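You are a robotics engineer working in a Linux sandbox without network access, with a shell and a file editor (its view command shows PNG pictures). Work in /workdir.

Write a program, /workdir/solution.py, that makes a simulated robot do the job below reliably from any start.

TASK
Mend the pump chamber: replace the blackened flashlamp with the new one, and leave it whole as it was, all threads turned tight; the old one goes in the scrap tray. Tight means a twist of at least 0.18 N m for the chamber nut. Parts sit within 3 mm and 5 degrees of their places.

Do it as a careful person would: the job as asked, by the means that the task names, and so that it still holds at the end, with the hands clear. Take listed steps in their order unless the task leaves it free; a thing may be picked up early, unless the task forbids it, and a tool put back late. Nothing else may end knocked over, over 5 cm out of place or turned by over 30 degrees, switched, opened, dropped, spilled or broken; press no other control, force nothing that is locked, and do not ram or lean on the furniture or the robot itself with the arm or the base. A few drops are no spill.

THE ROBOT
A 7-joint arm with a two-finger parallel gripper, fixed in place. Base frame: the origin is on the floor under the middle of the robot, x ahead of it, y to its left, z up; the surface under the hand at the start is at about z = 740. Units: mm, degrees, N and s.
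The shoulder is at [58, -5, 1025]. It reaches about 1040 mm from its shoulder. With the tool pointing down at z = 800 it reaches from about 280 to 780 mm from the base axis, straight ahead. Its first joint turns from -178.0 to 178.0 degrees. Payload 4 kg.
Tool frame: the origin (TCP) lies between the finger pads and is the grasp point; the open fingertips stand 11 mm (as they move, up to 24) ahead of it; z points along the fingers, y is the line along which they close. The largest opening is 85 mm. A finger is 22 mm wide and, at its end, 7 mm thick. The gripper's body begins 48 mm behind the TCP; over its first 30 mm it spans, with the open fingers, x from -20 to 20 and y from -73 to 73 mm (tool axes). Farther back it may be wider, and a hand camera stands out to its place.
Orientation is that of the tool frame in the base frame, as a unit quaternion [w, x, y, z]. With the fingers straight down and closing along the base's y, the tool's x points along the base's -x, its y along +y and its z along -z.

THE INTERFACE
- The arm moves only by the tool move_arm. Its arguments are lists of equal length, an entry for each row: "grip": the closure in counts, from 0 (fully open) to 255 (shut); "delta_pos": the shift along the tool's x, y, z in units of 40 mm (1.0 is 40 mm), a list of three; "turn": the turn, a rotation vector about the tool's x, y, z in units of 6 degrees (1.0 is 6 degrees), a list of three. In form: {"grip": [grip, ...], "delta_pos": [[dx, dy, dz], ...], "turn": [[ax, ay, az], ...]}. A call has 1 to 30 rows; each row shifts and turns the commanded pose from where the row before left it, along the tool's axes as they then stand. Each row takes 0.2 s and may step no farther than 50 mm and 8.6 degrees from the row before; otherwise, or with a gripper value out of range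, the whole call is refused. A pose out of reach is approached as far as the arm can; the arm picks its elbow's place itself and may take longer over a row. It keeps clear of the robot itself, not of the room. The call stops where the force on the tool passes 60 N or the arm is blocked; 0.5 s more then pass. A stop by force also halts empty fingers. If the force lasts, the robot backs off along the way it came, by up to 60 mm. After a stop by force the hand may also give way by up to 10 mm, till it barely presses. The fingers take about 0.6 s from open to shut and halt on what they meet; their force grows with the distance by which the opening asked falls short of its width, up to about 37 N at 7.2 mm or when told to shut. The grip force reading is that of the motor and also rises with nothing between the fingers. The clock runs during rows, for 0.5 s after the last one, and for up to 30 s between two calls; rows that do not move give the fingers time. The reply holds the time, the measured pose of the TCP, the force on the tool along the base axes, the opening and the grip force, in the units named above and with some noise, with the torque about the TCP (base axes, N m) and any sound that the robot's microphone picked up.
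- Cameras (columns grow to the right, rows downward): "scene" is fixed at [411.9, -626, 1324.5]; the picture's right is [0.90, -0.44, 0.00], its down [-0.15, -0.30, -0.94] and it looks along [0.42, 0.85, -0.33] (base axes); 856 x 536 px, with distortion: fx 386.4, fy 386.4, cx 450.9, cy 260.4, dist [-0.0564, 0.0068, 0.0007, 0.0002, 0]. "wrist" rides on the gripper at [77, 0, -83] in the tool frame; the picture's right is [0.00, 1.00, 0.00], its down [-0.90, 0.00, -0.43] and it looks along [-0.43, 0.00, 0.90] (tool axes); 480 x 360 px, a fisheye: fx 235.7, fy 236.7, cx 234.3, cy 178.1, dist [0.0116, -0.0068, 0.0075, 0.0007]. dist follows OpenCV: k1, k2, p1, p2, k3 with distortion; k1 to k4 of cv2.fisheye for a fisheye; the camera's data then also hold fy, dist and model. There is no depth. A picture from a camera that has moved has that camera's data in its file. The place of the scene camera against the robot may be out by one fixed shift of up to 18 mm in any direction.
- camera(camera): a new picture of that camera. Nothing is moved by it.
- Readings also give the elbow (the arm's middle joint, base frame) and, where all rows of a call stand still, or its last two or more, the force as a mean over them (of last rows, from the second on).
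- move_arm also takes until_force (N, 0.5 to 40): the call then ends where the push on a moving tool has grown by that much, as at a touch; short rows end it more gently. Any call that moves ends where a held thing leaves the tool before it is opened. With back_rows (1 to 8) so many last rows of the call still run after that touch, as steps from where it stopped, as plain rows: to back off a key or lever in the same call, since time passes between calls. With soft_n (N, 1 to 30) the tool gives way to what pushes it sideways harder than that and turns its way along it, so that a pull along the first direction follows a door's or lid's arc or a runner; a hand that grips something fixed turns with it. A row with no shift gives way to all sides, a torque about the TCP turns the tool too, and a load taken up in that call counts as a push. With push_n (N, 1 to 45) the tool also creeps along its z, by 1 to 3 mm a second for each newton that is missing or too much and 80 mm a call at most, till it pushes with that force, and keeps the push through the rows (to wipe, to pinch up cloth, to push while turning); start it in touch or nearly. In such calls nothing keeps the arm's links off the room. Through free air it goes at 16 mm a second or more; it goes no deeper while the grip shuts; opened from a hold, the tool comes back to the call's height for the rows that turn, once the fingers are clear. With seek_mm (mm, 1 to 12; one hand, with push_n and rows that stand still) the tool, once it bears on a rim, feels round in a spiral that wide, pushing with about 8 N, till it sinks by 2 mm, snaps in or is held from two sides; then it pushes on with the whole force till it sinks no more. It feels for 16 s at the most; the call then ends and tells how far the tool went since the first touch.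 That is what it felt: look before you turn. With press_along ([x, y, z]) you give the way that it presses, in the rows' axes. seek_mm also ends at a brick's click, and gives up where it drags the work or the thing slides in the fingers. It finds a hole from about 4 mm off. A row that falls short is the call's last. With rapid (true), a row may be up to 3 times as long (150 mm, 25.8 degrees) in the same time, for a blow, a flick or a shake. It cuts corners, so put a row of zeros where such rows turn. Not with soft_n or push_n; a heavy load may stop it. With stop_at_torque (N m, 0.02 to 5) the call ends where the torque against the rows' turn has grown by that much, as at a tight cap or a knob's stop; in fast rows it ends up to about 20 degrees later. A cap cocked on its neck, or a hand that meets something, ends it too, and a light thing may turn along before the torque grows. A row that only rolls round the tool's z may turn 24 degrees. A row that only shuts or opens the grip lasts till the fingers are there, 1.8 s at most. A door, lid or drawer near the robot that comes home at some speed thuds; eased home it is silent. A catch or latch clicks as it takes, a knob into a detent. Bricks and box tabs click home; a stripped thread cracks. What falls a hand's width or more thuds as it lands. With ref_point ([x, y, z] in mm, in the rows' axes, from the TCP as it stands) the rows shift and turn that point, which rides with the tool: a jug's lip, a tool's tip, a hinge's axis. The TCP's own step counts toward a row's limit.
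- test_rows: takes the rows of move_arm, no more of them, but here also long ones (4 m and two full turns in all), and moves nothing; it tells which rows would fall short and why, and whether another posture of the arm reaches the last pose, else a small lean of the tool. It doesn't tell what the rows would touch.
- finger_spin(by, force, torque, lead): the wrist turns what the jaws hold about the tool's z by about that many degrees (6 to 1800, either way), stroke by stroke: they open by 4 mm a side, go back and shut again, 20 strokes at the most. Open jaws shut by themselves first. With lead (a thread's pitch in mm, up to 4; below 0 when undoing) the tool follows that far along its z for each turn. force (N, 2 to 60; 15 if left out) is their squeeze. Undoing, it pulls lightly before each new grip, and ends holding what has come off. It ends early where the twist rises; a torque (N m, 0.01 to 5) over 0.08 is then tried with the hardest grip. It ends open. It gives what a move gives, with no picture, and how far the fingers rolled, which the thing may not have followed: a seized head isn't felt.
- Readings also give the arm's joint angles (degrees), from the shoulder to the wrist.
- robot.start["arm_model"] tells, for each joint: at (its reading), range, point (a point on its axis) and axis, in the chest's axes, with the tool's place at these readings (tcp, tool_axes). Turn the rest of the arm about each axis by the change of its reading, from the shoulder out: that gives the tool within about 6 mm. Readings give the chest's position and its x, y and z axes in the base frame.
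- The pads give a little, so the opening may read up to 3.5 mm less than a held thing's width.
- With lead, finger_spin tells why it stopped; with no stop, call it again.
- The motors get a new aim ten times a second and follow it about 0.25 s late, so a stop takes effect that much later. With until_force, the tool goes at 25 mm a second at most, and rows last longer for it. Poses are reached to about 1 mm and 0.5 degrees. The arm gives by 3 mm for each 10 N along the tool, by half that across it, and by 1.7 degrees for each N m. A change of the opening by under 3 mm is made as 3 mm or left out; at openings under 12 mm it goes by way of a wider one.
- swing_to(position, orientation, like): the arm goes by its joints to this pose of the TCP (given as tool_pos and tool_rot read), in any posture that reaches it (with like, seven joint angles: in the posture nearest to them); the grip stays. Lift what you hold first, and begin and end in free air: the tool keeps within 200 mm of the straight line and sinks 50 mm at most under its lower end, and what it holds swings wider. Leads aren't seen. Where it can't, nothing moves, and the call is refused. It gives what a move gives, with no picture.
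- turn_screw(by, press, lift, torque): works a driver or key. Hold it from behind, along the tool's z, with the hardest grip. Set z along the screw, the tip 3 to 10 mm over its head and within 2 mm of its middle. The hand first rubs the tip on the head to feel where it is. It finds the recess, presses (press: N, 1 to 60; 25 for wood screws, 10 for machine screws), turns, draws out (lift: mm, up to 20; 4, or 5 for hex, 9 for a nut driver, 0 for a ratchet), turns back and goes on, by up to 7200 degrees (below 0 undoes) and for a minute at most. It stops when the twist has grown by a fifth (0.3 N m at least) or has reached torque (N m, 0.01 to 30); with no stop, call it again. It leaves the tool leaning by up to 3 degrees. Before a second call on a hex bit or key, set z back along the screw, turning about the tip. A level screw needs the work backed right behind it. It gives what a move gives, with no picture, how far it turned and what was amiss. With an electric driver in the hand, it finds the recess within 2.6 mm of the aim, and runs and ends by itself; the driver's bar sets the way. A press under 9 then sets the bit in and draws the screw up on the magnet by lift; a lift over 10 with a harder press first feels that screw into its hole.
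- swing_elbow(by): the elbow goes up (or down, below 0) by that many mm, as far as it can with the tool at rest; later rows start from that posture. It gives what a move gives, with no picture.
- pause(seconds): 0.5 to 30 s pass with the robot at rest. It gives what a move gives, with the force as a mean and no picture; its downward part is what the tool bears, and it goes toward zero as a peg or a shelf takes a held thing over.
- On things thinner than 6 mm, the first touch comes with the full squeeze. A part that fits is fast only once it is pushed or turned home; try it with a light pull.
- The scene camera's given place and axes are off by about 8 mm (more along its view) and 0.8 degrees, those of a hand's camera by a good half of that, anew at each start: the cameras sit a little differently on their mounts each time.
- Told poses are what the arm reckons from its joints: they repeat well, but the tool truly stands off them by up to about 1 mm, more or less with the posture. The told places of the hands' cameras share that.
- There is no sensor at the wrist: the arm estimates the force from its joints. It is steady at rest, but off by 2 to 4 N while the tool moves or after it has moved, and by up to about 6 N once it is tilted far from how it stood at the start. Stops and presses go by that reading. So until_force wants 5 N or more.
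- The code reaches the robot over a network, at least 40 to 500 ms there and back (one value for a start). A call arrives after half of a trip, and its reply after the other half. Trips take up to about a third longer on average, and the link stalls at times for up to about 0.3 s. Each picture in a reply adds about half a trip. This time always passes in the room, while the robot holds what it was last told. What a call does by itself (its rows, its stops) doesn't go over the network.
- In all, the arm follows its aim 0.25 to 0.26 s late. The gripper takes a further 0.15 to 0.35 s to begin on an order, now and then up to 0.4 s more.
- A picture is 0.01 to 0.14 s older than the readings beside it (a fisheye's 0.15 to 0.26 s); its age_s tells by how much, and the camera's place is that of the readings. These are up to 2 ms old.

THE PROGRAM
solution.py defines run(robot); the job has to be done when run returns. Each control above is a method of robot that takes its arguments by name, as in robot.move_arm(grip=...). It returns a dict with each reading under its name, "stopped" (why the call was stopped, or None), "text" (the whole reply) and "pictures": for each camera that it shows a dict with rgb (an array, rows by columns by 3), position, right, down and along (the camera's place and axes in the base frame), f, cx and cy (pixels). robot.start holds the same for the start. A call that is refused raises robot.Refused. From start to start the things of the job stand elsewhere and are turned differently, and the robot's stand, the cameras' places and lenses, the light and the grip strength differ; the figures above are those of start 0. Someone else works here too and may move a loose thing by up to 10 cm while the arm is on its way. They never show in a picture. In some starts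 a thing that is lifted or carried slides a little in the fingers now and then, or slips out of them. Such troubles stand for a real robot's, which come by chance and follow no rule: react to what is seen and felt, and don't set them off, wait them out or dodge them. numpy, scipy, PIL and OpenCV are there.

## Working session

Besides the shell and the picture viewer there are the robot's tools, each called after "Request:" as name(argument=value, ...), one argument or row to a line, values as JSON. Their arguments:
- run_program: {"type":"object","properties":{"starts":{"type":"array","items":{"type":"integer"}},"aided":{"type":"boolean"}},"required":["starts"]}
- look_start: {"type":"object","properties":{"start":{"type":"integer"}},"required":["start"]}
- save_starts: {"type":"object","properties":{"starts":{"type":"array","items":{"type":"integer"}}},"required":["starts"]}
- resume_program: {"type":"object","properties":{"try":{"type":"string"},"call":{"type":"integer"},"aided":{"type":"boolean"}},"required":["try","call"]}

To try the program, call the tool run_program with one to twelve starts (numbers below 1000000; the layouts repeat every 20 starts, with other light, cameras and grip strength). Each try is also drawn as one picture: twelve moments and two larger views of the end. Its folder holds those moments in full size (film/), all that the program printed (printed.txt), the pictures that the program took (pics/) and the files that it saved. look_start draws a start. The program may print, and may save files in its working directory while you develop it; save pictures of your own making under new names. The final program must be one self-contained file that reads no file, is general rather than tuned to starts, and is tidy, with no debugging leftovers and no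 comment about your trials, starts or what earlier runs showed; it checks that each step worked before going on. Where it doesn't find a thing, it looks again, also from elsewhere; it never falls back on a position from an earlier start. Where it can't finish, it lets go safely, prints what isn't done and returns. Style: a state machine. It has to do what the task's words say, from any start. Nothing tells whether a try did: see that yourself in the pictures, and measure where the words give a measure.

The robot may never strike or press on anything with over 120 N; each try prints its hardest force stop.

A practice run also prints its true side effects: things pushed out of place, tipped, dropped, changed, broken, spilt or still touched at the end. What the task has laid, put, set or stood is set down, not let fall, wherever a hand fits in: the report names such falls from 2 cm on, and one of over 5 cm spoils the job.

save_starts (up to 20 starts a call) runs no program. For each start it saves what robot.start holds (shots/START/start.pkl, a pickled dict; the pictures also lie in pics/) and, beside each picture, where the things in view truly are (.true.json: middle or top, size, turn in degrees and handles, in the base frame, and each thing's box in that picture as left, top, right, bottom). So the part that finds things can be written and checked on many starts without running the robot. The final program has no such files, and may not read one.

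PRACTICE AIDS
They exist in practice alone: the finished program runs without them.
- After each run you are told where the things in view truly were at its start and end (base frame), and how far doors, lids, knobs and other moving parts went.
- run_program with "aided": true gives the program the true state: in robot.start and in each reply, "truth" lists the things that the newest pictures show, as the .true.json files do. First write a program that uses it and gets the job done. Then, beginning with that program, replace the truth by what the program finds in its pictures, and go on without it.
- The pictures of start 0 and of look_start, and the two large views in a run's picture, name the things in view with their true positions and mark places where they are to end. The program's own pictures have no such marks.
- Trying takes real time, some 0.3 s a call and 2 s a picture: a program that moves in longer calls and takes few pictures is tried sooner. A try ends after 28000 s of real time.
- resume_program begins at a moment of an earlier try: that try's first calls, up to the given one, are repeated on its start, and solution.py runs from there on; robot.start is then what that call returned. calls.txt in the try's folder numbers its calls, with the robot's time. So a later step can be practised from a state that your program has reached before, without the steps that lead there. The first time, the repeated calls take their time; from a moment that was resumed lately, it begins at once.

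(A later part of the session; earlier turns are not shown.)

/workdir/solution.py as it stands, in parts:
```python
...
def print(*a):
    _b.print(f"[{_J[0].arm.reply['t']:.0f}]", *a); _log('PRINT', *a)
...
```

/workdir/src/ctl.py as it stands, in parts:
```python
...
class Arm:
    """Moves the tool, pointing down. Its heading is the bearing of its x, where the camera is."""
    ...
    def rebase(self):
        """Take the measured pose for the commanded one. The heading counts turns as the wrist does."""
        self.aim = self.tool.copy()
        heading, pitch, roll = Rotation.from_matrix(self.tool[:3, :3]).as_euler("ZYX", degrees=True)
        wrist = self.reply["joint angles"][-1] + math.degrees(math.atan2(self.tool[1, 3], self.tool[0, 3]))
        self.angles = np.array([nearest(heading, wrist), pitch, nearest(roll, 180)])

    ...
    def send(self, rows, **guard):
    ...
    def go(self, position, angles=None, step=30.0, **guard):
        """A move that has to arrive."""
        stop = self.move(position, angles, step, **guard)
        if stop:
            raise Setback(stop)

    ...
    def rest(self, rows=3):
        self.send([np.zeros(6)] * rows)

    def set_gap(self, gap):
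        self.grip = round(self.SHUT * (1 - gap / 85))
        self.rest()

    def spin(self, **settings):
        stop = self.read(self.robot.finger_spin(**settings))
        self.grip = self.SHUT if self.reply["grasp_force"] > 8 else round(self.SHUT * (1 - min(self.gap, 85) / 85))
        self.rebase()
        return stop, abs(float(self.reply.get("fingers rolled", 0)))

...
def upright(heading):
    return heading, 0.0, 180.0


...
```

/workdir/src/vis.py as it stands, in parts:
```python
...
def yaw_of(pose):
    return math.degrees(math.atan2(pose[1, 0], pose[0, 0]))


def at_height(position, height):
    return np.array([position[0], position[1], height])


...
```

```bash
cd /workdir && cat runs/020_start12/log.txt | cut -c1-170; grep -e spin -e park runs/020_start1[46]/log.txt | cut -c14-150; grep -v -e hold -e touch -e STOP -e STATE runs/020_start15/log.txt | cut -c1-150
```

```text
   14.5 touch True [-0.19, -0.14, 18.3] [-0.2, -0.7, -1.0]
   17.6 felt 800.6 60.6
   17.6 STATE -> CALIBRATE
   42.7 STATE -> TAKE_STOCK
   42.7 cal [-1.94, 4.68, 3.97] [540.44, -70.75, 739.6] -89.78 [0.9399999976158142, 1.0, 1.159999966621399]
   48.1 found new lamp #9 [15.04, 120.44, 6.0] 175.49 true-est [0.1, 0.3, 0.4] yaw 175.0 tilt 0
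   56.4 found scrap tray #11 [-265.97, 96.65, 11.0] -67.33 true-est [1.9, 4.4, 0.4] yaw -68.0 tilt 0
   56.4 STATE -> REMOVE_NUTS
   59.0 park nut [162.0, 0.0, 7.0]
   65.0 sees approach nut seated #13 True q 0.67 shift [-0.47, 0.38] true-est [-0.7, 0.7, 0.4] yaw -90.0 tilt 0
   69.6 sees approach nut seated #14 True q 0.91 shift [-0.66, 0.33] true-est [-0.7, 0.7, 0.4] yaw -90.0 tilt 0
  151.2 spin -1080 ('', 900.0) [539.6, -151.4, 829.9] 38.5 0.0
  220.4 spin -1080 ('', 730.0) [540.5, -151.5, 831.8] 38.5 0.0
  293.5 STOP it turns too hard, or the strokes slip, at about 0.46 N m
  293.5 spin -1080 ('it turns too hard, or the strokes slip, at about 0.46 N m', 540.0) [540.3, -151.7, 833.7] 38.8 0.0
  331.7 STOP it turns too hard, or the strokes slip, at about 0.45 N m
  331.7 spin -1080 ('it turns too hard, or the strokes slip, at about 0.45 N m', 212.0) [540.1, -151.6, 833.4] 38.8 0.0
  400.4 spin -1080 ('', 416.0) [539.7, -151.9, 835.5] 38.5 0.0
  470.5 spin -1080 ('', 490.0) [540.4, -152.3, 834.4] 38.8 0.0
  470.5 PRINT Stopped: a nut won't come off its stud. Not done: take off the nuts; take off the cover; take out the reflector; lay the old lamp in the scrap tray; fit the
t14/log.txt:   63.9 park nut [162.0, 0.0, 7.0]
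t14/log.txt:  141.6 spin -1080 ('', 730.0) [591.1, -51.6, 830.1] 38.4 0.0
t14/log.txt:  211.2 spin -1080 ('', 730.0) [590.9, -51.6, 831.1] 38.4 0.1
t14/log.txt:  281.0 spin -1080 ('', 730.0) [591.2, -51.7, 833.5] 38.8 0.2
t14/log.txt:  354.8 spin -1080 ('', 730.0) [590.4, -51.8, 835.3] 38.8 0.1
t14/log.txt:  427.5 spin -1080 ('', 730.0) [590.4, -51.8, 836.9] 38.8 0.1
t14/log.txt:  501.2 spin -1080 ('', 730.0) [591.4, -51.9, 836.5] 38.8 0.0
t16/log.txt:   62.8 park nut [82.0, 92.0, 7.0]
t16/log.txt:  154.9 spin -1080 ('', 920.0) [490.6, -101.3, 829.9] 38.5 0.1
t16/log.txt:  240.1 spin -1080 ('', 920.0) [490.9, -100.9, 832.1] 38.5 0.1
t16/log.txt:  274.1 spin -1080 ('it has come off its thread and is still held', 380.0) [490.2, -101.8, 838.6] 25.5 43.7
t16/log.txt:  305.5 park nut [-162.0, -12.0, 7.0]
t16/log.txt:  380.7 spin -1080 ('', 760.0) [490.2, 60.9, 829.3] 38.5 0.0
t16/log.txt:  450.3 spin -1080 ('', 760.0) [490.0, 60.8, 831.4] 38.5 0.1
t16/log.txt:  517.8 spin -1080 ('it has come off its thread and is still held', 760.0) [491.0, 60.7, 838.8] 25.5 43.8
   19.3 felt 801.2 61.2
   47.2 cal [-3.64, 2.35, -2.22] [540.3, -19.85, 740.2] -89.74 [0.9399999976158142, 1.0, 1.1699999570846558]
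   59.1 found new lamp #10 [257.7, -51.42, 6.0] 57.92 true-est [-1.0, 1.8, -0.2] yaw 58.0 tilt 0
   73.6 found scrap tray #12 [-234.44, 75.85, 11.0] -62.52 true-est [0.9, 2.1, -0.2] yaw -63.0 tilt 0
   76.7 park nut [162.0, 0.0, 7.0]
   83.5 sees approach nut seated #14 True q 0.67 shift [-0.49, -0.02] true-est [-0.7, -0.1, -0.2] yaw -90.0 tilt 0
   89.1 sees approach nut seated #15 True q 0.91 shift [-0.28, -0.21] true-est [-0.7, -0.1, -0.2] yaw -90.0 tilt 0
  155.9 spin -1080 ('', 740.0) [540.6, -100.7, 830.0] 38.4 0.0
  226.3 spin -1080 ('', 730.0) [540.1, -100.9, 832.4] 38.8 0.1
  293.6 spin -1080 ('it has come off its thread and is still held', 730.0) [539.6, -100.8, 840.0] 25.6 39.3
  318.1 lower nut True dz -0.01
  327.4 sees transfer nut loose #19 True q 1.0 shift [0.59, 0.28] true-est [0.4, -0.4, -0.2] yaw -149.0 tilt 0
  332.2 park nut [-162.0, 0.0, 7.0]
  338.9 sees approach nut seated #21 True q 0.67 shift [0.15, 0.12] true-est [0.1, -0.1, -0.2] yaw -90.0 tilt 0
  344.5 sees approach nut seated #22 True q 0.91 shift [0.38, -0.09] true-est [0.1, -0.1, -0.2] yaw -90.0 tilt 0
  411.1 spin -1080 ('', 750.0) [540.3, 61.3, 830.4] 38.4 0.1
  481.9 spin -1080 ('', 750.0) [539.8, 61.0, 832.5] 38.4 0.0
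  550.6 spin -1080 ('it has come off its thread and is still held', 750.0) [540.5, 61.1, 839.8] 25.6 38.5
  573.7 lower nut True dz 1.4
  583.2 sees transfer nut loose #26 True q 1.0 shift [0.14, -0.01] true-est [-0.7, -0.1, -0.2] yaw -121.0 tilt 0
  587.9 park cover [0.0, 102.0, 17.5]
  594.7 sees approach cover seated #28 True q 0.98 shift [-0.19, -0.17] true-est [-0.3, -0.1, -0.7] yaw -90.0 tilt 0
  602.1 sees approach cover seated #29 True q 1.0 shift [-0.1, -0.13] true-est [-0.3, -0.1, -0.7] yaw -90.0 tilt 0
  632.0 lower cover True dz 0.86
  641.5 sees transfer cover loose #33 True q 1.0 shift [-0.07, 0.46] true-est [-0.2, -0.1, -0.7] yaw -90.0 tilt 0
  646.3 park reflector [0.0, -88.0, 15.0]
  653.1 sees approach reflector seated #35 True q 0.69 shift [1.35, -0.21] true-est [-0.3, -0.1, -0.2] yaw -90.0 tilt 0
  660.6 sees approach reflector seated #36 True q 0.63 shift [0.49, 0.01] true-est [-0.3, -0.1, -0.2] yaw -90.0 tilt 0
  687.8 lower reflector True dz -0.1
  697.3 sees transfer reflector loose #40 True q 0.99 shift [0.77, -0.05] true-est [-0.1, -0.7, -0.2] yaw -90.0 tilt 0
  709.0 found scrap tray #42 [-236.98, 77.5, 11.0] -62.56 true-est [-0.7, -0.5, -0.2] yaw -63.0 tilt 0
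  719.4 sees approach old lamp seated #43 True q 0.81 shift [-0.18, 0.06] true-est [-0.3, -0.1, -0.2] yaw -90.0 tilt 0
  726.9 sees approach old lamp seated #44 True q 0.74 shift [-0.18, -0.11] true-est [-0.3, -0.1, -0.2] yaw -90.0 tilt 0
  754.4 lower old lamp True dz 0.0
  763.9 sees transfer old lamp loose #48 True q 0.89 shift [-2.3, -0.78] true-est [-0.4, -0.7, -0.2] yaw -62.0 tilt 24
  771.3 sees approach new lamp loose #49 True q 0.96 shift [-0.53, 1.65] true-est [-0.5, 0.1, -0.2] yaw 58.0 tilt 0
  781.8 sees approach new lamp loose #50 True q 0.95 shift [0.14, -0.06] true-est [-0.6, 0.2, -0.2] yaw 58.0 tilt 0
  812.5 lower new lamp True dz 0.0
  821.6 sees transfer new lamp seated #55 True q 0.63 shift [-0.35, 0.36] true-est [-0.3, -0.1, -0.2] yaw -90.0 tilt 0
  826.3 sees approach reflector loose #56 True q 0.99 shift [-0.01, -0.33] true-est [-0.1, -0.4, -0.2] yaw -90.0 tilt 0
  835.3 sees approach reflector loose #57 True q 0.97 shift [-0.38, 0.32] true-est [0.3, -0.7, -0.2] yaw -90.0 tilt 0
  862.1 lower reflector True dz 0.1
  871.1 sees transfer reflector seated #62 True q 0.69 shift [1.54, 0.39] true-est [-0.3, 0.9, -0.2] yaw -90.0 tilt 0
  875.9 sees approach cover loose #63 True q 1.0 shift [-0.27, 0.11] true-est [0.0, -0.2, -0.7] yaw -90.0 tilt 0
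  884.6 sees approach cover loose #64 True q 0.94 shift [0.23, -0.28] true-est [-0.2, 0.1, -0.7] yaw -90.0 tilt 0
  913.2 lower cover True dz 0.36
  921.9 sees transfer cover seated #69 True q 0.98 shift [0.42, -0.06] true-est [0.7, -0.1, -0.7] yaw -90.0 tilt 0
  927.0 sees approach nut loose #70 True q 1.0 shift [0.09, -0.11] true-est [0.3, -0.3, -0.2] yaw -149.0 tilt 0
  937.7 sees approach nut loose #71 True q 0.95 shift [0.14, -0.13] true-est [0.2, -0.2, -0.2] yaw -149.0 tilt 0
  959.6 lower nut True dz 1.29
  966.4 sees transfer nut seated #76 True q 1.0 shift [-0.46, -0.42] true-est [-0.7, -0.1, -0.2] yaw -149.0 tilt 0
  970.6 sees approach nut seated #77 True q 1.0 shift [-0.48, -0.13] true-est [-0.7, -0.1, -0.2] yaw -149.0 tilt 0
  975.8 sees approach nut seated #78 True q 0.96 shift [-0.27, -0.24] true-est [-0.7, -0.1, -0.2] yaw -149.0 tilt 0
 1046.9 spin 900 ('', 900.0) [539.6, -101.0, 832.5] 38.4 0.0
 1119.1 spin 900 ('', 900.0) [540.4, -101.1, 830.1] 38.4 0.0
 1159.5 spin 900 ('the twist at the wrist rose to the torque asked for', 375.0) [539.9, -101.1, 830.1] 38.4 0.0
 1174.6 felt 814.8 74.6
 1179.5 sees approach nut loose #79 True q 1.0 shift [-0.06, -0.18] true-est [-0.6, 0.1, -0.2] yaw -121.0 tilt 0
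 1190.4 sees approach nut loose #80 True q 0.95 shift [-0.04, 0.18] true-est [-0.6, -0.1, -0.2] yaw -121.0 tilt 0
 1212.3 lower nut True dz -0.0
 1219.3 sees transfer nut seated #85 True q 0.99 shift [0.4, -0.22] true-est [0.1, -0.1, -0.2] yaw -121.0 tilt 0
 1223.6 sees approach nut seated #86 True q 1.0 shift [0.07, -0.31] true-est [0.1, -0.1, -0.2] yaw -121.0 tilt 0
 1228.8 sees approach nut seated #87 True q 0.94 shift [0.11, -0.34] true-est [0.1, -0.1, -0.2] yaw -121.0 tilt 0
 1299.9 spin 900 ('', 900.0) [539.9, 61.0, 832.8] 38.4 0.0
 1372.7 spin 900 ('', 900.0) [540.0, 60.8, 830.8] 38.4 0.1
 1411.5 spin 900 ('the twist at the wrist rose to the torque asked for', 342.0) [540.1, 60.9, 829.9] 38.4 0.1
 1426.3 felt 814.9 74.7
 1430.8 sees approach nut seated #88 True q 0.67 shift [-0.53, -0.19] true-est [-0.7, -0.1, -0.2] yaw -151.0 tilt 0
 1436.5 sees approach nut seated #89 True q 0.89 shift [-0.45, -0.27] true-est [-0.7, -0.1, -0.2] yaw -151.0 tilt 0
 1452.8 TWIST 0.0 -0.23 [0.25, 0.16, 0.06, 0.2, 0.28, 0.06] -149.0 38.6
 1464.8 TWIST -1.0 -1.26 [0.26, 0.17, 0.15, 0.22, 0.05, 0.2] -148.0 38.2
 1476.8 TWIST -2.0 -1.95 [0.16, 0.2, 0.29, 0.1, 0.12, 0.12] -148.0 37.7
 1488.8 TWIST -4.0 -4.13 [0.21, 0.19, 0.08, 0.28, 0.28, 0.16] -149.0 38.0
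 1500.6 TWIST -8.0 -7.91 [0.13, -0.23, 0.06, 0.12, -0.07, 0.04] -153.0 37.9
 1513.0 TWIST -15.0 -14.82 [0.11, 0.14, 0.28, 0.15, 0.55, 0.16] -158.0 37.4
 1525.6 TWIST -30.0 -30.13 [-0.07, -0.14, 0.18, -0.06, 0.1, 0.09] -161.0 37.5
 1538.1 TWIST -30.0 -30.02 [0.07, 0.06, 0.07, 0.08, 0.08, 0.07] -161.0 0.0
 1545.8 sees approach nut seated #98 True q 0.67 shift [0.13, -0.41] true-est [0.1, -0.1, -0.2] yaw -136.0 tilt 0
 1551.3 sees approach nut seated #99 True q 0.84 shift [0.16, -0.33] true-est [0.1, -0.1, -0.2] yaw -136.0 tilt 0
 1568.0 TWIST 0.0 0.11 [0.13, -0.03, 0.33, 0.31, 0.15, 0.11] -136.0 39.2
 1579.9 TWIST -1.0 -1.15 [0.17, 0.33, 0.15, -0.09, 0.02, 0.29] -136.0 38.9
 1593.0 TWIST -2.0 -2.18 [0.21, 0.08, 0.28, 0.08, 0.32, 0.26] -136.0 38.9
 1605.2 TWIST -4.0 -4.24 [0.29, 0.29, -0.07, -0.07, -0.07, 0.3] -136.0 38.2
 1617.1 TWIST -8.0 -8.14 [0.05, 0.29, 0.32, 0.11, 0.13, 0.17] -136.0 38.4
 1629.0 TWIST -15.0 -15.17 [0.36, 0.23, 0.08, 0.02, 0.06, -0.01] -136.0 39.2
 1642.3 TWIST -30.0 -30.49 [-0.04, -0.18, 0.06, 0.03, 0.09, 0.06] -136.0 39.0
 1655.0 TWIST -30.0 -30.27 [0.05, 0.04, 0.06, 0.05, 0.04, 0.04] -135.0 0.0
 1662.4 sees inspect cover seated #108 True q 0.87 shift [0.6, 0.06] true-est [0.7, -0.1, -0.7] yaw -90.0 tilt 0
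 1662.4 sees inspect nut seated #108 True q 0.93 shift [0.07, 0.18] true-est [-0.7, -0.1, -0.2] yaw -161.0 tilt 0
 1662.4 sees inspect nut seated #108 True q 0.96 shift [0.05, -0.26] true-est [0.1, -0.1, -0.2] yaw -135.0 tilt 0
 1662.4 PRINT The new lamp is in, the chamber is shut and tight, and the old lamp is in the scrap tray.
```

```bash
cd /workdir && cat dev/e9.py | head -40; for r in 012 013 014; do echo == $r; grep -v '^ *$' runs/${r}_start0/printed.txt | sed 's/J \[.*\] {/{/' | cut -c1-170 | head -24; done; grep -n finger_spin runs/020_start15/calls.txt | cut -c1-140 | tail -7; grep -n finger_spin runs/020_start12/calls.txt | cut -c1-100
```

```text
def probe(a, c, zhi, zlo, offs, key):
    for dx,dy,dyaw in offs:
        Y=down(90+dyaw)
        a.fine([c[0]+dx,c[1]+dy,zhi], Y, 0.45, 3); p0=a.p.copy()
        n=int((zhi-zlo)/1.5)
        a.take(a.robot.move_arm(grip=[a.grip]*n, delta_pos=[(a.R.T@[0,0,-1.5/40]).tolist()]*n, turn=[[0,0,0]]*n, until_force=6))
        print(key,(dx,dy,dyaw),'from',np.round(p0[:2]-c,1),'stop',np.round(a.p[:2]-c,1),a.p[2],a.last['ft_force'])
        a.go([a.p[0],a.p[1],zhi],step=5)
    a.truth('t',(key,))
def run(robot):
    a = Arm(robot, 0)
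    Y=down(90); C=np.array([440,-20])
    a.go([500,-60,880], down(160), grip=G(35)); L=down(237)
    a.go([567,-98,880], L)
    a.fine([567,-98,766], L); a.still(1,grip=255)
    a.go([567,-98,870], L); a.go([500,-60,870], down(160)); a.go([440,-20,870], Y); a.truth('l3',('new',))
    probe(a,C,816,795,[(1,0,0),(-1,0,0),(2,0,0),(-2,0,0),(3,0,0),(0,1,0),(0,-1,0),(0,2,0),(0,-2,0),(0,3,0),(0,-3,0)],'new')
    a.fine([440,-20,820], Y)
    a.go([440,-20,790], Y, step=1, until_force=6); a.brief('touch')
    a.still(1,grip=G(24)); a.go([440,-20,860], Y, grip=G(55)); a.truth('l5',('new',))
    a.go([341,135,860], Y); a.fine([341,135,776], Y); a.still(1,grip=255); a.go([341,135,870], Y); a.go([440,-20,870], Y); a.fine([440,-20,830], Y); a.truth('m1',('refl',))
    probe(a,C,828,795,[(1,0,0),(-1,0,0),(2,0,0),(-2,0,0),(3,0,0),(0,1,0),(0,2,0),(0,-2,0),(0,4,0),(0,-4,0)],'refl')
    a.fine([440,-20,830], Y)
    a.go([440,-20,790], Y, step=1, until_force=6); a.brief('touch')
    a.still(1,grip=G(55)); a.go([440,-20,860], Y, grip=G(70)); a.truth('m2',('refl','new'))
    a.go([340,-20,860], Y); a.fine([340,-20,782], Y); a.still(1,grip=255); a.go([340,-20,880], Y); a.go([440,-20,880], Y); a.fine([440,-20,845], Y); a.truth('n1',('chamber c',))
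    probe(a,C,828,803,[(0.7,0,0),(-0.7,0,0),(1.4,0,0),(-1.4,0,0),(2.2,0,0),(0,0.7,0),(0,-0.7,0),(0,1.4,0),(0,-1.4,0),(0,2.2,0)],'chamber c')
    a.fine([440,-20,826], Y)
    a.go([440,-20,800], Y, step=1, until_force=6); a.brief('touch')
    a.still(1,grip=G(70)); a.go([440,-20,860], Y); a.truth('n3',('chamber c','refl'))
    a.go([339,-101,860], Y, grip=G(45)); a.fine([339,-101,766], Y); a.still(1,grip=255); a.go([339,-101,860], Y);  a.go([440,-101,860], Y); a.fine([440,-101,845], Y); a.truth('o1',('nut',))
    probe(a,np.array([440,-101]),845,826,[(0.7,0,0),(-0.7,0,0),(1.4,0,0),(-1.4,0,0),(0,0.7,0),(0,-0.7,0),(0,1.4,0),(0,-1.4,0),(2.2,0,0),(0,2.2,0),(3,0,0),(0,3,0)],'nut')
== 012
start t 765.8 p [440.4, -20.3, 879.8] ypr [90.0, -0.1, 0.1] F [0.4, -0.6, -0.8] T [0.06, 0.11, 0.12] gap 50.0 36.6 {}
t: 765.8
tool_pos: [440.4, -20.3, 879.8]
tool_rot: [0.0, -0.707, 0.707, 0.001]
ft_force: [0.4, -0.6, -0.8]
torque: [0.06, 0.11, 0.12]
finger_gap: 50.0
grasp_force: 36.6
joint angles: [42.1, 35.7, 67.4, 114.5, -39.8, 57.4, -45.0]
elbow: [251.8, 161.2, 1363.0]
joints allow a turn about the tool's z of: [160.0, -330.0]
chest position: [0.0, 0.0, 1024.6]
chest axes: [[1.0, 0.0, -0.0001], [0.0, 1.0, 0.0], [0.0001, 0.0, 1.0]]
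      chamber cover [440.0, -21.0, 853.0] [188.0, 50.0, 35.0] -90.0 0 [836.0, 871.0]
== 013
start t 765.8 p [440.4, -20.3, 879.8] ypr [90.0, -0.1, 0.1] F [0.4, -0.6, -0.9] T [0.06, 0.1, 0.13] gap 50.0 36.6 {}
go t 767.0 p [439.4, -20.0, 845.8] ypr [90.0, -0.1, 0.1] F [-0.3, 1.3, 1.9] T [-0.18, -0.06, 0.2] gap 50.0 36.2 {}
None
go t 768.1 p [440.6, -20.5, 844.8] ypr [90.0, -0.1, 0.1] F [0.7, 1.7, 1.0] T [-0.24, 0.07, 0.16] gap 50.0 37.4 {}
None
go t 769.1 p [439.6, -19.7, 845.0] ypr [90.0, 0.1, -0.4] F [1.6, 1.1, 1.0] T [-0.13, 0.15, 0.04] gap 50.0 36.7 {}
None
go t 770.2 p [439.5, -20.0, 845.0] ypr [90.0, -0.1, 0.1] F [-0.1, 0.2, 0.1] T [0.02, -0.07, 0.06] gap 50.0 36.6 {}
None
go t 771.2 p [440.4, -20.3, 844.5] ypr [90.0, -0.1, 0.1] F [-0.6, 0.9, 0.1] T [-0.18, -0.06, 0.01] gap 50.0 37.1 {}
None
go t 772.3 p [439.4, -20.0, 845.1] ypr [90.0, -0.2, 0.0] F [1.5, 1.2, -1.1] T [-0.11, 0.32, 0.03] gap 50.0 37.0 {}
None
      chamber cover [439.0, -20.0, 821.0] [188.0, 50.0, 35.0] -90.0 0 [803.0, 839.0]
== 014
start t 765.8 p [440.4, -20.3, 879.8] ypr [90.0, -0.1, 0.1] F [0.4, -0.6, -0.9] T [0.06, 0.1, 0.13] gap 50.0 36.6 {}
None
      chamber cover [440.0, -21.0, 856.0] [188.0, 50.0, 35.0] -90.0 0 [838.0, 874.0]
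      chamber cover [440.0, -21.0, 856.0] [188.0, 50.0, 35.0] -90.0 0 [838.0, 874.0]
      chamber cover [440.0, -21.0, 856.0] [188.0, 50.0, 35.0] -90.0 0 [838.0, 874.0]
      chamber cover [440.0, -21.0, 856.0] [188.0, 50.0, 35.0] -90.0 0 [838.0, 874.0]
      chamber cover [440.0, -21.0, 856.0] [188.0, 50.0, 35.0] -90.0 0 [838.0, 874.0]
      chamber cover [440.0, -21.0, 856.0] [188.0, 50.0, 35.0] -90.0 0 [838.0, 874.0]
      chamber cover [440.0, -21.0, 856.0] [188.0, 50.0, 35.0] -90.0 0 [838.0, 874.0]
      chamber cover [440.0, -21.0, 856.0] [188.0, 50.0, 35.0] -90.0 0 [838.0, 874.0]
78:78 550.6 s finger_spin
270:270 1046.9 s finger_spin
272:272 1119.1 s finger_spin
274:274 1159.5 s finger_spin
311:311 1299.9 s finger_spin
313:313 1372.7 s finger_spin
315:315 1411.5 s finger_spin
41:41 151.2 s finger_spin
43:43 220.4 s finger_spin
45:45 293.5 s finger_spin
47:47 331.7 s finger_spin
49:49 400.4 s finger_spin
51:51 470.5 s finger_spin
```

```bash
cd /workdir && cat > dev/x1.py <<'E'
def run(robot):
    a=Arm(robot); a.grip=140; a.rest()
    def ny():
        T=robot.camera(camera='wrist')['truth']; t=min([t for t in T if 'nut' in t['name']],key=lambda t:norm(t['centre']-a.position)); return int(t['yaw'])
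    N=np.array([540.1,-101.1,828.5]); a.go(N,upright(0)); print(ny()); print(a.spin(by=300,force=37,lead=1.0),ny())
    a.go(N,upright(60)); a.set_gap(0); L=[]
    for i in range(50):
        a.send([np.array([0,0,0,0,0,2.5])]); L.append((round(yaw_of(a.tool)),ny(),a.reply['torque'][2]))
    print(' '.join(f'{h}/{n}/{t}' for h,n,t in L)); a.rebase()
    a.set_gap(38); print('open',ny(),a.reply['torque'])
    for tq in (0.3,0.45,0.7):
        a.go(N,upright(0)); print(tq,a.spin(by=120,force=37,lead=1.0,torque=tq),ny())
    a.go(N,upright(-60)); a.set_gap(0); L=[]
    for i in range(24):
        a.send([np.array([0,0,0,0,0,-2.5])]); L.append((round(yaw_of(a.tool)),ny(),a.reply['torque'][2]))
    print(' '.join(f'{h}/{n}/{t}' for h,n,t in L)); a.rebase(); a.set_gap(38)
    for tq in (0.1,0.15,0.2,0.25,0.3,0.35,0.4,0.5):
        a.go(N,upright(0)); print(tq,a.spin(by=120,force=37,lead=1.0,torque=tq),ny())
E
cat src/vis.py src/ctl.py dev/x1.py > solution.py
```

```text
(no output)
```

Request:
resume_program(
  try="020_start15",
  call=273,
  aided=true,
)

```text
start 15: the program ran to its end; ended at 1514 s after 193 calls; force stops 0; side effects: none; picture: runs/021_start15/film.png
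truly, at the start (base frame, mm): new flashlamp middle [489.0, -276.0, 746.0], turned 58.0 degrees; chamber cover middle [540.0, -20.0, 783.0], turned -90.0 degrees; chamber nut middle [540.0, 61.0, 808.0], turned -90.0 degrees; chamber nut middle [540.0, -101.0, 808.0], turned -90.0 degrees; scrap tray top [616.0, 217.0, 744.0], turned -63.0 degrees
truly, at the end (base frame, mm): chamber cover middle [541.0, -20.0, 783.0], turned -90.0 degrees; chamber nut middle [539.0, 142.0, 747.0], turned -121.0 degrees; chamber nut middle [540.0, -101.0, 808.0], turned -154.0 degrees; blackened flashlamp middle [614.0, 216.0, 750.0], turned -62.0 degrees; scrap tray top [616.0, 217.0, 744.0], turned -63.0 degrees; pump chamber leaflet middle [825.0, -135.0, 873.0], turned -88.0 degrees; scrap tray middle [616.0, 217.0, 751.0], turned -63.0 degrees
-146
('', 300.0) -86
58/-88/0.24 55/-91/0.09 53/-93/0.08 50/-96/-0.05 48/-98/0.06 45/-101/0.14 42/-103/0.04 40/-106/-0.1 38/-108/-0.02 35/-111/0.06 32/-113/-0.03 30/-116/-0.03 28/-118/0.13 25/-121/-0.03 22/-123/0.1 20/-125/0.05 17/-128/0.13 15/-131/0.1 13/-133/0.17 10/-136/0.14 8/-138/0.12 5/-140/-0.05 3/-142/0.14 0/-144/0.27 -2/-146/0.08 -4/-147/0.42 -7/-149/0.33 -9/-150/0.43 -12/-150/0.21 -14/-150/0.16 -17/-150/0.29 -19/-150/0.25 -22/-150/0.19 -25/-151/0.33 -27/-151/0.36 -29/-151/0.3 -32/-151/0.35 -35/-152/0.35 -37/-152/0.21 -40/-152/0.17 -42/-152/0.37 -45/-152/0.23 -48/-152/0.24 -50/-152/0.15 -52/-152/0.24 -54/-152/0.25 -57/-152/0.38 -59/-153/0.54 -62/-153/0.3 -65/-153/0.1
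open -153 [0.27, -0.4, 0.04]
0.3 ('', 120.0) -154
0.45 ('', 120.0) -154
0.7 ('', 120.0) -155
-58/-155/-0.03 -56/-155/-0.25 -53/-155/-0.27 -51/-154/-0.11 -48/-154/-0.32 -45/-154/-0.33 -43/-153/0.02 -40/-153/-0.08 -38/-153/-0.06 -35/-153/-0.12 -33/-153/0.01 -30/-153/-0.11 -28/-152/0.05 -26/-152/0.02 -23/-152/-0.11 -21/-152/-0.24 -18/-151/-0.29 -15/-151/-0.03 -13/-151/-0.14 -11/-151/-0.24 -8/-151/-0.01 -6/-151/-0.02 -3/-149/-0.01 0/-147/-0.12
0.1 ('the twist at the wrist rose to the torque asked for', 0.0) -144
0.15 ('the twist at the wrist rose to the torque asked for', 2.0) -148
0.2 ('the twist at the wrist rose to the torque asked for', 22.0) -151
0.25 ('the twist at the wrist rose to the torque asked for', 27.0) -149
0.3 ('the twist at the wrist rose to the torque asked for', 1.0) -150
0.35 ('', 120.0) -152
0.4 ('', 120.0) -153
0.5 ('', 120.0) -154
```

```bash
cd /workdir && cat > dev/x2.py <<'E'
def run(robot):
    a=Arm(robot); C=np.array([t for t in robot.start['truth'] if 'cover' in t['name']][0]['centre'])
    def ny():
        T=robot.camera(camera='wrist')['truth']; t=min([t for t in T if 'nut' in t['name']],key=lambda t:norm(t['centre']-a.position)); return -90-int(t['yaw'])
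    def stroke(z,per,n,**g):
        a.go(at_height(N,z),upright(per*n/2)); a.set_gap(0); s=a.send([np.array([0,0,0,0,0,per])]*n,**g); tq=a.reply['torque'][2]; f=a.reply['grasp_force']; snd=[a.reply[k] for k in a.reply if 'sound' in k]; a.rebase(); a.set_gap(38)
        return f'{ny()}({tq}{"S" if s else ""}{snd or ""})',f
    N=C+[0,-81,0]; a.go(at_height(N,950),upright(0)); a.set_gap(40); a.go(at_height(N,827))
    r,f=stroke(827,-7,8); print('grip',f,'undo',r,end=' ')
    a.go(at_height(N,830),upright(0)); print('spin',a.spin(by=200,force=37,lead=1.0,torque=0.3)[1],ny(),end=' ')
    for per,n in((3,12),(3,12),(7,8),(7,8),(14,6),(14,6),(23,5)): print(f'p{per}',stroke(827,per,n)[0],end=' ')
    print('undo',stroke(827,-14,6)[0],end=' ')
    for tq in (.15,.2,.25,.3,.35,.4,.5,.6): print(f't{tq}',stroke(827,4,25,stop_at_torque=tq)[0],end=' ')
E
cat src/vis.py src/ctl.py dev/x2.py > solution.py
```

```text
(no output)
```

Request:
run_program(
  starts=[0,1,2,3,4,5,15,16],
  aided=true,
)

```text
start 0: the program ran to its end; ended at 190 s after 92 calls; force stops 0; side effects: none; picture: runs/022_start0/film.png
truly, at the start (base frame, mm): new flashlamp middle [567.0, -98.0, 746.0], turned 57.0 degrees; chamber cover middle [440.0, -20.0, 783.0], turned -90.0 degrees; chamber nut middle [440.0, 61.0, 808.0], turned -90.0 degrees; chamber nut middle [440.0, -101.0, 808.0], turned -90.0 degrees; scrap tray top [435.0, 219.0, 744.0], turned -53.0 degrees; scrap tray middle [435.0, 219.0, 751.0], turned -53.0 degrees; pump chamber leaflet middle [743.0, -136.0, 873.0], turned -92.0 degrees; microscope leaflet middle [751.0, 310.0, 873.0], turned 90.0 degrees; purple lens cap middle [537.0, 392.0, 746.0], turned -90.0 degrees; green lens cap middle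 [601.0, 392.0, 746.0], turned -90.0 degrees; red lens cap middle [473.0, 392.0, 746.0], turned -90.0 degrees; blue lens cap middle [409.0, 392.0, 746.0], turned -90.0 degrees
truly, at the end (base frame, mm): new flashlamp middle [567.0, -98.0, 746.0], turned 57.0 degrees; chamber cover middle [440.0, -20.0, 783.0], turned -90.0 degrees; chamber nut middle [440.0, 61.0, 808.0], turned -90.0 degrees; chamber nut middle [440.0, -101.0, 808.0], turned -108.0 degrees; pump chamber leaflet middle [743.0, -136.0, 873.0], turned -92.0 degrees; scrap tray middle [435.0, 219.0, 751.0], turned -53.0 degrees
grip 37.1 undo -56(-0.04) spin 200.0 11 p3 12(0.15) p3 12(0.35) p7 13(0.32) p7 13(0.44) p14 14(0.23) p14 14(0.25) p23 14(0.26) undo 14(-0.26) t0.15 14(-0.19S) t0.2 14(-0.19S) t0.25 14(-0.16S) t0.3 14(-0.16S) t0.35 15(0.24) t0.4 15(-0.26S) t0.5 17(0.12) t0.6 18(0.18)

start 1: the program ran to its end; ended at 168 s after 92 calls; force stops 0; side effects: none; picture: runs/022_start1/film.png
truly, at the start (base frame, mm): new flashlamp middle [486.0, -323.0, 746.0], turned 136.0 degrees; chamber cover middle [490.0, -20.0, 783.0], turned -90.0 degrees; chamber nut middle [490.0, 61.0, 808.0], turned -90.0 degrees; chamber nut middle [490.0, -101.0, 808.0], turned -90.0 degrees; scrap tray top [581.0, 213.0, 744.0], turned -119.0 degrees; pump chamber leaflet middle [778.0, -122.0, 873.0], turned -90.0 degrees
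truly, at the end (base frame, mm): new flashlamp middle [486.0, -323.0, 746.0], turned 136.0 degrees; chamber cover middle [490.0, -20.0, 783.0], turned -90.0 degrees; chamber nut middle [490.0, 61.0, 808.0], turned -90.0 degrees; chamber nut middle [490.0, -101.0, 808.0], turned -100.0 degrees; scrap tray top [581.0, 213.0, 744.0], turned -119.0 degrees; pump chamber leaflet middle [778.0, -122.0, 873.0], turned -90.0 degrees; scrap tray middle [581.0, 213.0, 751.0], turned -119.0 degrees
grip 36.2 undo -56(0.19) spin 200.0 9 p3 9(0.09) p3 10(0.24) p7 10(0.3) p7 11(0.38) p14 11(0.06) p14 11(0.09) p23 12(0.3) undo -29(0.1) t0.15 -11(0.0S) t0.2 1(-0.15S) t0.25 6(-0.04S) t0.3 7(0.02S) t0.35 8(0.01S) t0.4 8(0.04S) t0.5 8(0.18S) t0.6 10(0.27)

start 2: the program ran to its end; ended at 193 s after 91 calls; force stops 0; side effects: none; picture: runs/022_start2/film.png
truly, at the start (base frame, mm): new flashlamp middle [585.0, -15.0, 746.0], turned 114.0 degrees; chamber cover middle [490.0, -20.0, 783.0], turned -90.0 degrees; chamber nut middle [490.0, 61.0, 808.0], turned -90.0 degrees; chamber nut middle [490.0, -101.0, 808.0], turned -90.0 degrees; scrap tray top [573.0, 225.0, 744.0], turned -107.0 degrees; pump chamber leaflet middle [782.0, -125.0, 873.0], turned -92.0 degrees
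truly, at the end (base frame, mm): new flashlamp middle [585.0, -15.0, 746.0], turned 114.0 degrees; chamber cover middle [490.0, -20.0, 783.0], turned -90.0 degrees; chamber nut middle [490.0, 61.0, 808.0], turned -90.0 degrees; chamber nut middle [490.0, -101.0, 808.0], turned -100.0 degrees; scrap tray top [573.0, 225.0, 744.0], turned -107.0 degrees; pump chamber leaflet middle [782.0, -125.0, 873.0], turned -92.0 degrees; scrap tray middle [573.0, 225.0, 751.0], turned -107.0 degrees
grip 30.5 undo -56(0.02) spin 41.0 7 p3 7(0.31) p3 8(0.24) p7 8(0.3) p7 8(0.3) p14 9(0.13) p14 9(0.12) p23 9(0.18) undo -73(-0.03) t0.15 -4(0.06S) t0.2 -1(-0.05S) t0.25 3(-0.17S) t0.3 6(-0.15S) t0.35 6(-0.05S) t0.4 6(-0.16S) t0.5 8(0.3) t0.6 10(0.26)

start 3: the program ran to its end; ended at 181 s after 92 calls; force stops 0; side effects: none; picture: runs/022_start3/film.png
truly, at the start (base frame, mm): new flashlamp middle [497.0, -231.0, 746.0], turned -63.0 degrees; chamber cover middle [540.0, -20.0, 783.0], turned -90.0 degrees; chamber nut middle [540.0, 61.0, 808.0], turned -90.0 degrees; chamber nut middle [540.0, -101.0, 808.0], turned -90.0 degrees; scrap tray top [659.0, 249.0, 744.0], turned -94.0 degrees; yellow lens cap middle [445.0, 392.0, 746.0], turned -90.0 degrees; blue lens cap middle [509.0, 392.0, 746.0], turned -90.0 degrees; red lens cap middle [573.0, 392.0, 746.0], turned -90.0 degrees; purple lens cap middle [637.0, 392.0, 746.0], turned -90.0 degrees; scrap tray middle [659.0, 249.0, 751.0], turned -94.0 degrees
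truly, at the end (base frame, mm): new flashlamp middle [497.0, -231.0, 746.0], turned -63.0 degrees; chamber cover middle [540.0, -20.0, 783.0], turned -90.0 degrees; chamber nut middle [540.0, 61.0, 808.0], turned -90.0 degrees; chamber nut middle [540.0, -101.0, 808.0], turned -100.0 degrees; scrap tray top [659.0, 249.0, 744.0], turned -94.0 degrees; pump chamber leaflet middle [841.0, -131.0, 873.0], turned -91.0 degrees; scrap tray middle [659.0, 249.0, 751.0], turned -94.0 degrees
grip 36.8 undo -56(0.1) spin 200.0 10 p3 10(0.36) p3 11(0.29) p7 11(0.42) p7 12(0.36) p14 12(0.08) p14 12(0.23) p23 13(0.43) undo -32(0.12) t0.15 -9(-0.02S) t0.2 -2(-0.01S) t0.25 3(-0.09S) t0.3 6(-0.07S) t0.35 7(-0.05S) t0.4 7(-0.07S) t0.5 8(0.36) t0.6 10(0.33)

start 4: the program ran to its end; ended at 200 s after 91 calls; force stops 0; side effects: none; picture: runs/022_start4/film.png
truly, at the start (base frame, mm): new flashlamp middle [518.0, -173.0, 746.0], turned -1.0 degrees; chamber cover middle [490.0, -20.0, 783.0], turned -90.0 degrees; chamber nut middle [490.0, 61.0, 808.0], turned -90.0 degrees; chamber nut middle [490.0, -101.0, 808.0], turned -90.0 degrees; scrap tray top [602.0, 165.0, 744.0], turned -73.0 degrees; pump chamber leaflet middle [804.0, -133.0, 873.0], turned -84.0 degrees; scrap tray middle [602.0, 165.0, 751.0], turned -73.0 degrees
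truly, at the end (base frame, mm): new flashlamp middle [518.0, -173.0, 746.0], turned -1.0 degrees; chamber cover middle [490.0, -20.0, 783.0], turned -90.0 degrees; chamber nut middle [490.0, 61.0, 808.0], turned -90.0 degrees; chamber nut middle [490.0, -101.0, 808.0], turned -100.0 degrees; scrap tray top [602.0, 165.0, 744.0], turned -73.0 degrees; scrap tray middle [602.0, 165.0, 751.0], turned -73.0 degrees; pump chamber leaflet middle [804.0, -133.0, 873.0], turned -84.0 degrees
grip 40.1 undo -56(-0.03) spin 41.0 6 p3 7(0.46) p3 8(0.58) p7 9(0.46) p7 9(0.42) p14 10(0.26) p14 10(0.27) p23 10(0.31) undo -71(0.19) t0.15 -2(-0.15S) t0.2 2(0.02S) t0.25 7(0.07S) t0.3 7(0.09S) t0.35 8(-0.12S) t0.4 8(0.05S) t0.5 8(0.02S) t0.6 10(0.38)

start 5: the program ran to its end; ended at 186 s after 91 calls; force stops 0; side effects: none; picture: runs/022_start5/film.png
truly, at the start (base frame, mm): new flashlamp middle [619.0, -120.0, 746.0], turned 58.0 degrees; chamber cover middle [540.0, 30.0, 783.0], turned -90.0 degrees; chamber nut middle [540.0, 111.0, 808.0], turned -90.0 degrees; chamber nut middle [540.0, -51.0, 808.0], turned -90.0 degrees; scrap tray top [564.0, 305.0, 744.0], turned -54.0 degrees
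truly, at the end (base frame, mm): new flashlamp middle [619.0, -120.0, 746.0], turned 58.0 degrees; chamber cover middle [540.0, 30.0, 783.0], turned -90.0 degrees; chamber nut middle [540.0, 111.0, 808.0], turned -90.0 degrees; chamber nut middle [540.0, -51.0, 808.0], turned -102.0 degrees; scrap tray top [564.0, 305.0, 744.0], turned -54.0 degrees; pump chamber leaflet middle [813.0, -85.0, 873.0], turned -87.0 degrees; scrap tray middle [564.0, 305.0, 751.0], turned -54.0 degrees
grip 38.5 undo -56(0.01) spin 41.0 8 p3 8(0.24) p3 9(0.18) p7 9(0.28) p7 10(0.48) p14 10(0.13) p14 10(0.01) p23 11(0.14) undo -72(0.06) t0.15 -3(0.03S) t0.2 3(-0.2S) t0.25 6(-0.17S) t0.3 8(0.17) t0.35 8(-0.08S) t0.4 9(-0.19S) t0.5 11(0.27) t0.6 12(0.17)

start 15: the program ran to its end; ended at 224 s after 92 calls; force stops 0; side effects: none; picture: runs/022_start15/film.png
truly, at the start (base frame, mm): new flashlamp middle [489.0, -276.0, 746.0], turned 58.0 degrees; chamber cover middle [540.0, -20.0, 783.0], turned -90.0 degrees; chamber nut middle [540.0, 61.0, 808.0], turned -90.0 degrees; chamber nut middle [540.0, -101.0, 808.0], turned -90.0 degrees; scrap tray top [616.0, 217.0, 744.0], turned -63.0 degrees
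truly, at the end (base frame, mm): new flashlamp middle [489.0, -276.0, 746.0], turned 58.0 degrees; chamber cover middle [540.0, -20.0, 783.0], turned -90.0 degrees; chamber nut middle [540.0, 61.0, 808.0], turned -90.0 degrees; chamber nut middle [540.0, -101.0, 808.0], turned -101.0 degrees; scrap tray top [616.0, 217.0, 744.0], turned -63.0 degrees; pump chamber leaflet middle [825.0, -135.0, 873.0], turned -88.0 degrees; scrap tray middle [616.0, 217.0, 751.0], turned -63.0 degrees
grip 39.3 undo -56(0.13) spin 200.0 9 p3 10(0.34) p3 10(0.32) p7 11(0.13) p7 11(0.29) p14 12(0.33) p14 12(0.07) p23 12(0.26) undo -26(0.14) t0.15 -23(-0.04S) t0.2 -11(0.21S) t0.25 0(-0.02S) t0.3 4(0.08S) t0.35 6(-0.14S) t0.4 8(-0.1S) t0.5 10(0.36) t0.6 11(0.36)

start 16: the program ran to its end; ended at 169 s after 92 calls; force stops 0; side effects: none; picture: runs/022_start16/film.png
truly, at the start (base frame, mm): new flashlamp middle [479.0, -173.0, 746.0], turned 36.0 degrees; chamber cover middle [490.0, -20.0, 783.0], turned -90.0 degrees; chamber nut middle [490.0, 61.0, 808.0], turned -90.0 degrees; chamber nut middle [490.0, -101.0, 808.0], turned -90.0 degrees; scrap tray top [555.0, 221.0, 744.0], turned -70.0 degrees; pump chamber leaflet middle [806.0, -141.0, 873.0], turned -88.0 degrees; scrap tray middle [555.0, 221.0, 751.0], turned -70.0 degrees
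truly, at the end (base frame, mm): new flashlamp middle [479.0, -173.0, 746.0], turned 36.0 degrees; chamber cover middle [490.0, -20.0, 783.0], turned -90.0 degrees; chamber nut middle [490.0, 61.0, 808.0], turned -90.0 degrees; chamber nut middle [490.0, -101.0, 808.0], turned -101.0 degrees; scrap tray top [555.0, 221.0, 744.0], turned -70.0 degrees; pump chamber leaflet middle [806.0, -141.0, 873.0], turned -88.0 degrees; scrap tray middle [555.0, 221.0, 751.0], turned -70.0 degrees
grip 43.5 undo -56(0.25) spin 200.0 12 p3 12(0.3) p3 13(0.51) p7 13(0.41) p7 14(0.59) p14 14(0.38) p14 15(0.37) p23 15(0.48) undo -42(0.19) t0.15 -2(-0.03S) t0.2 9(0.14S) t0.25 9(0.19S) t0.3 9(-0.02S) t0.35 9(-0.13S) t0.4 9(-0.06S) t0.5 9(0.23S) t0.6 11(0.59)
```

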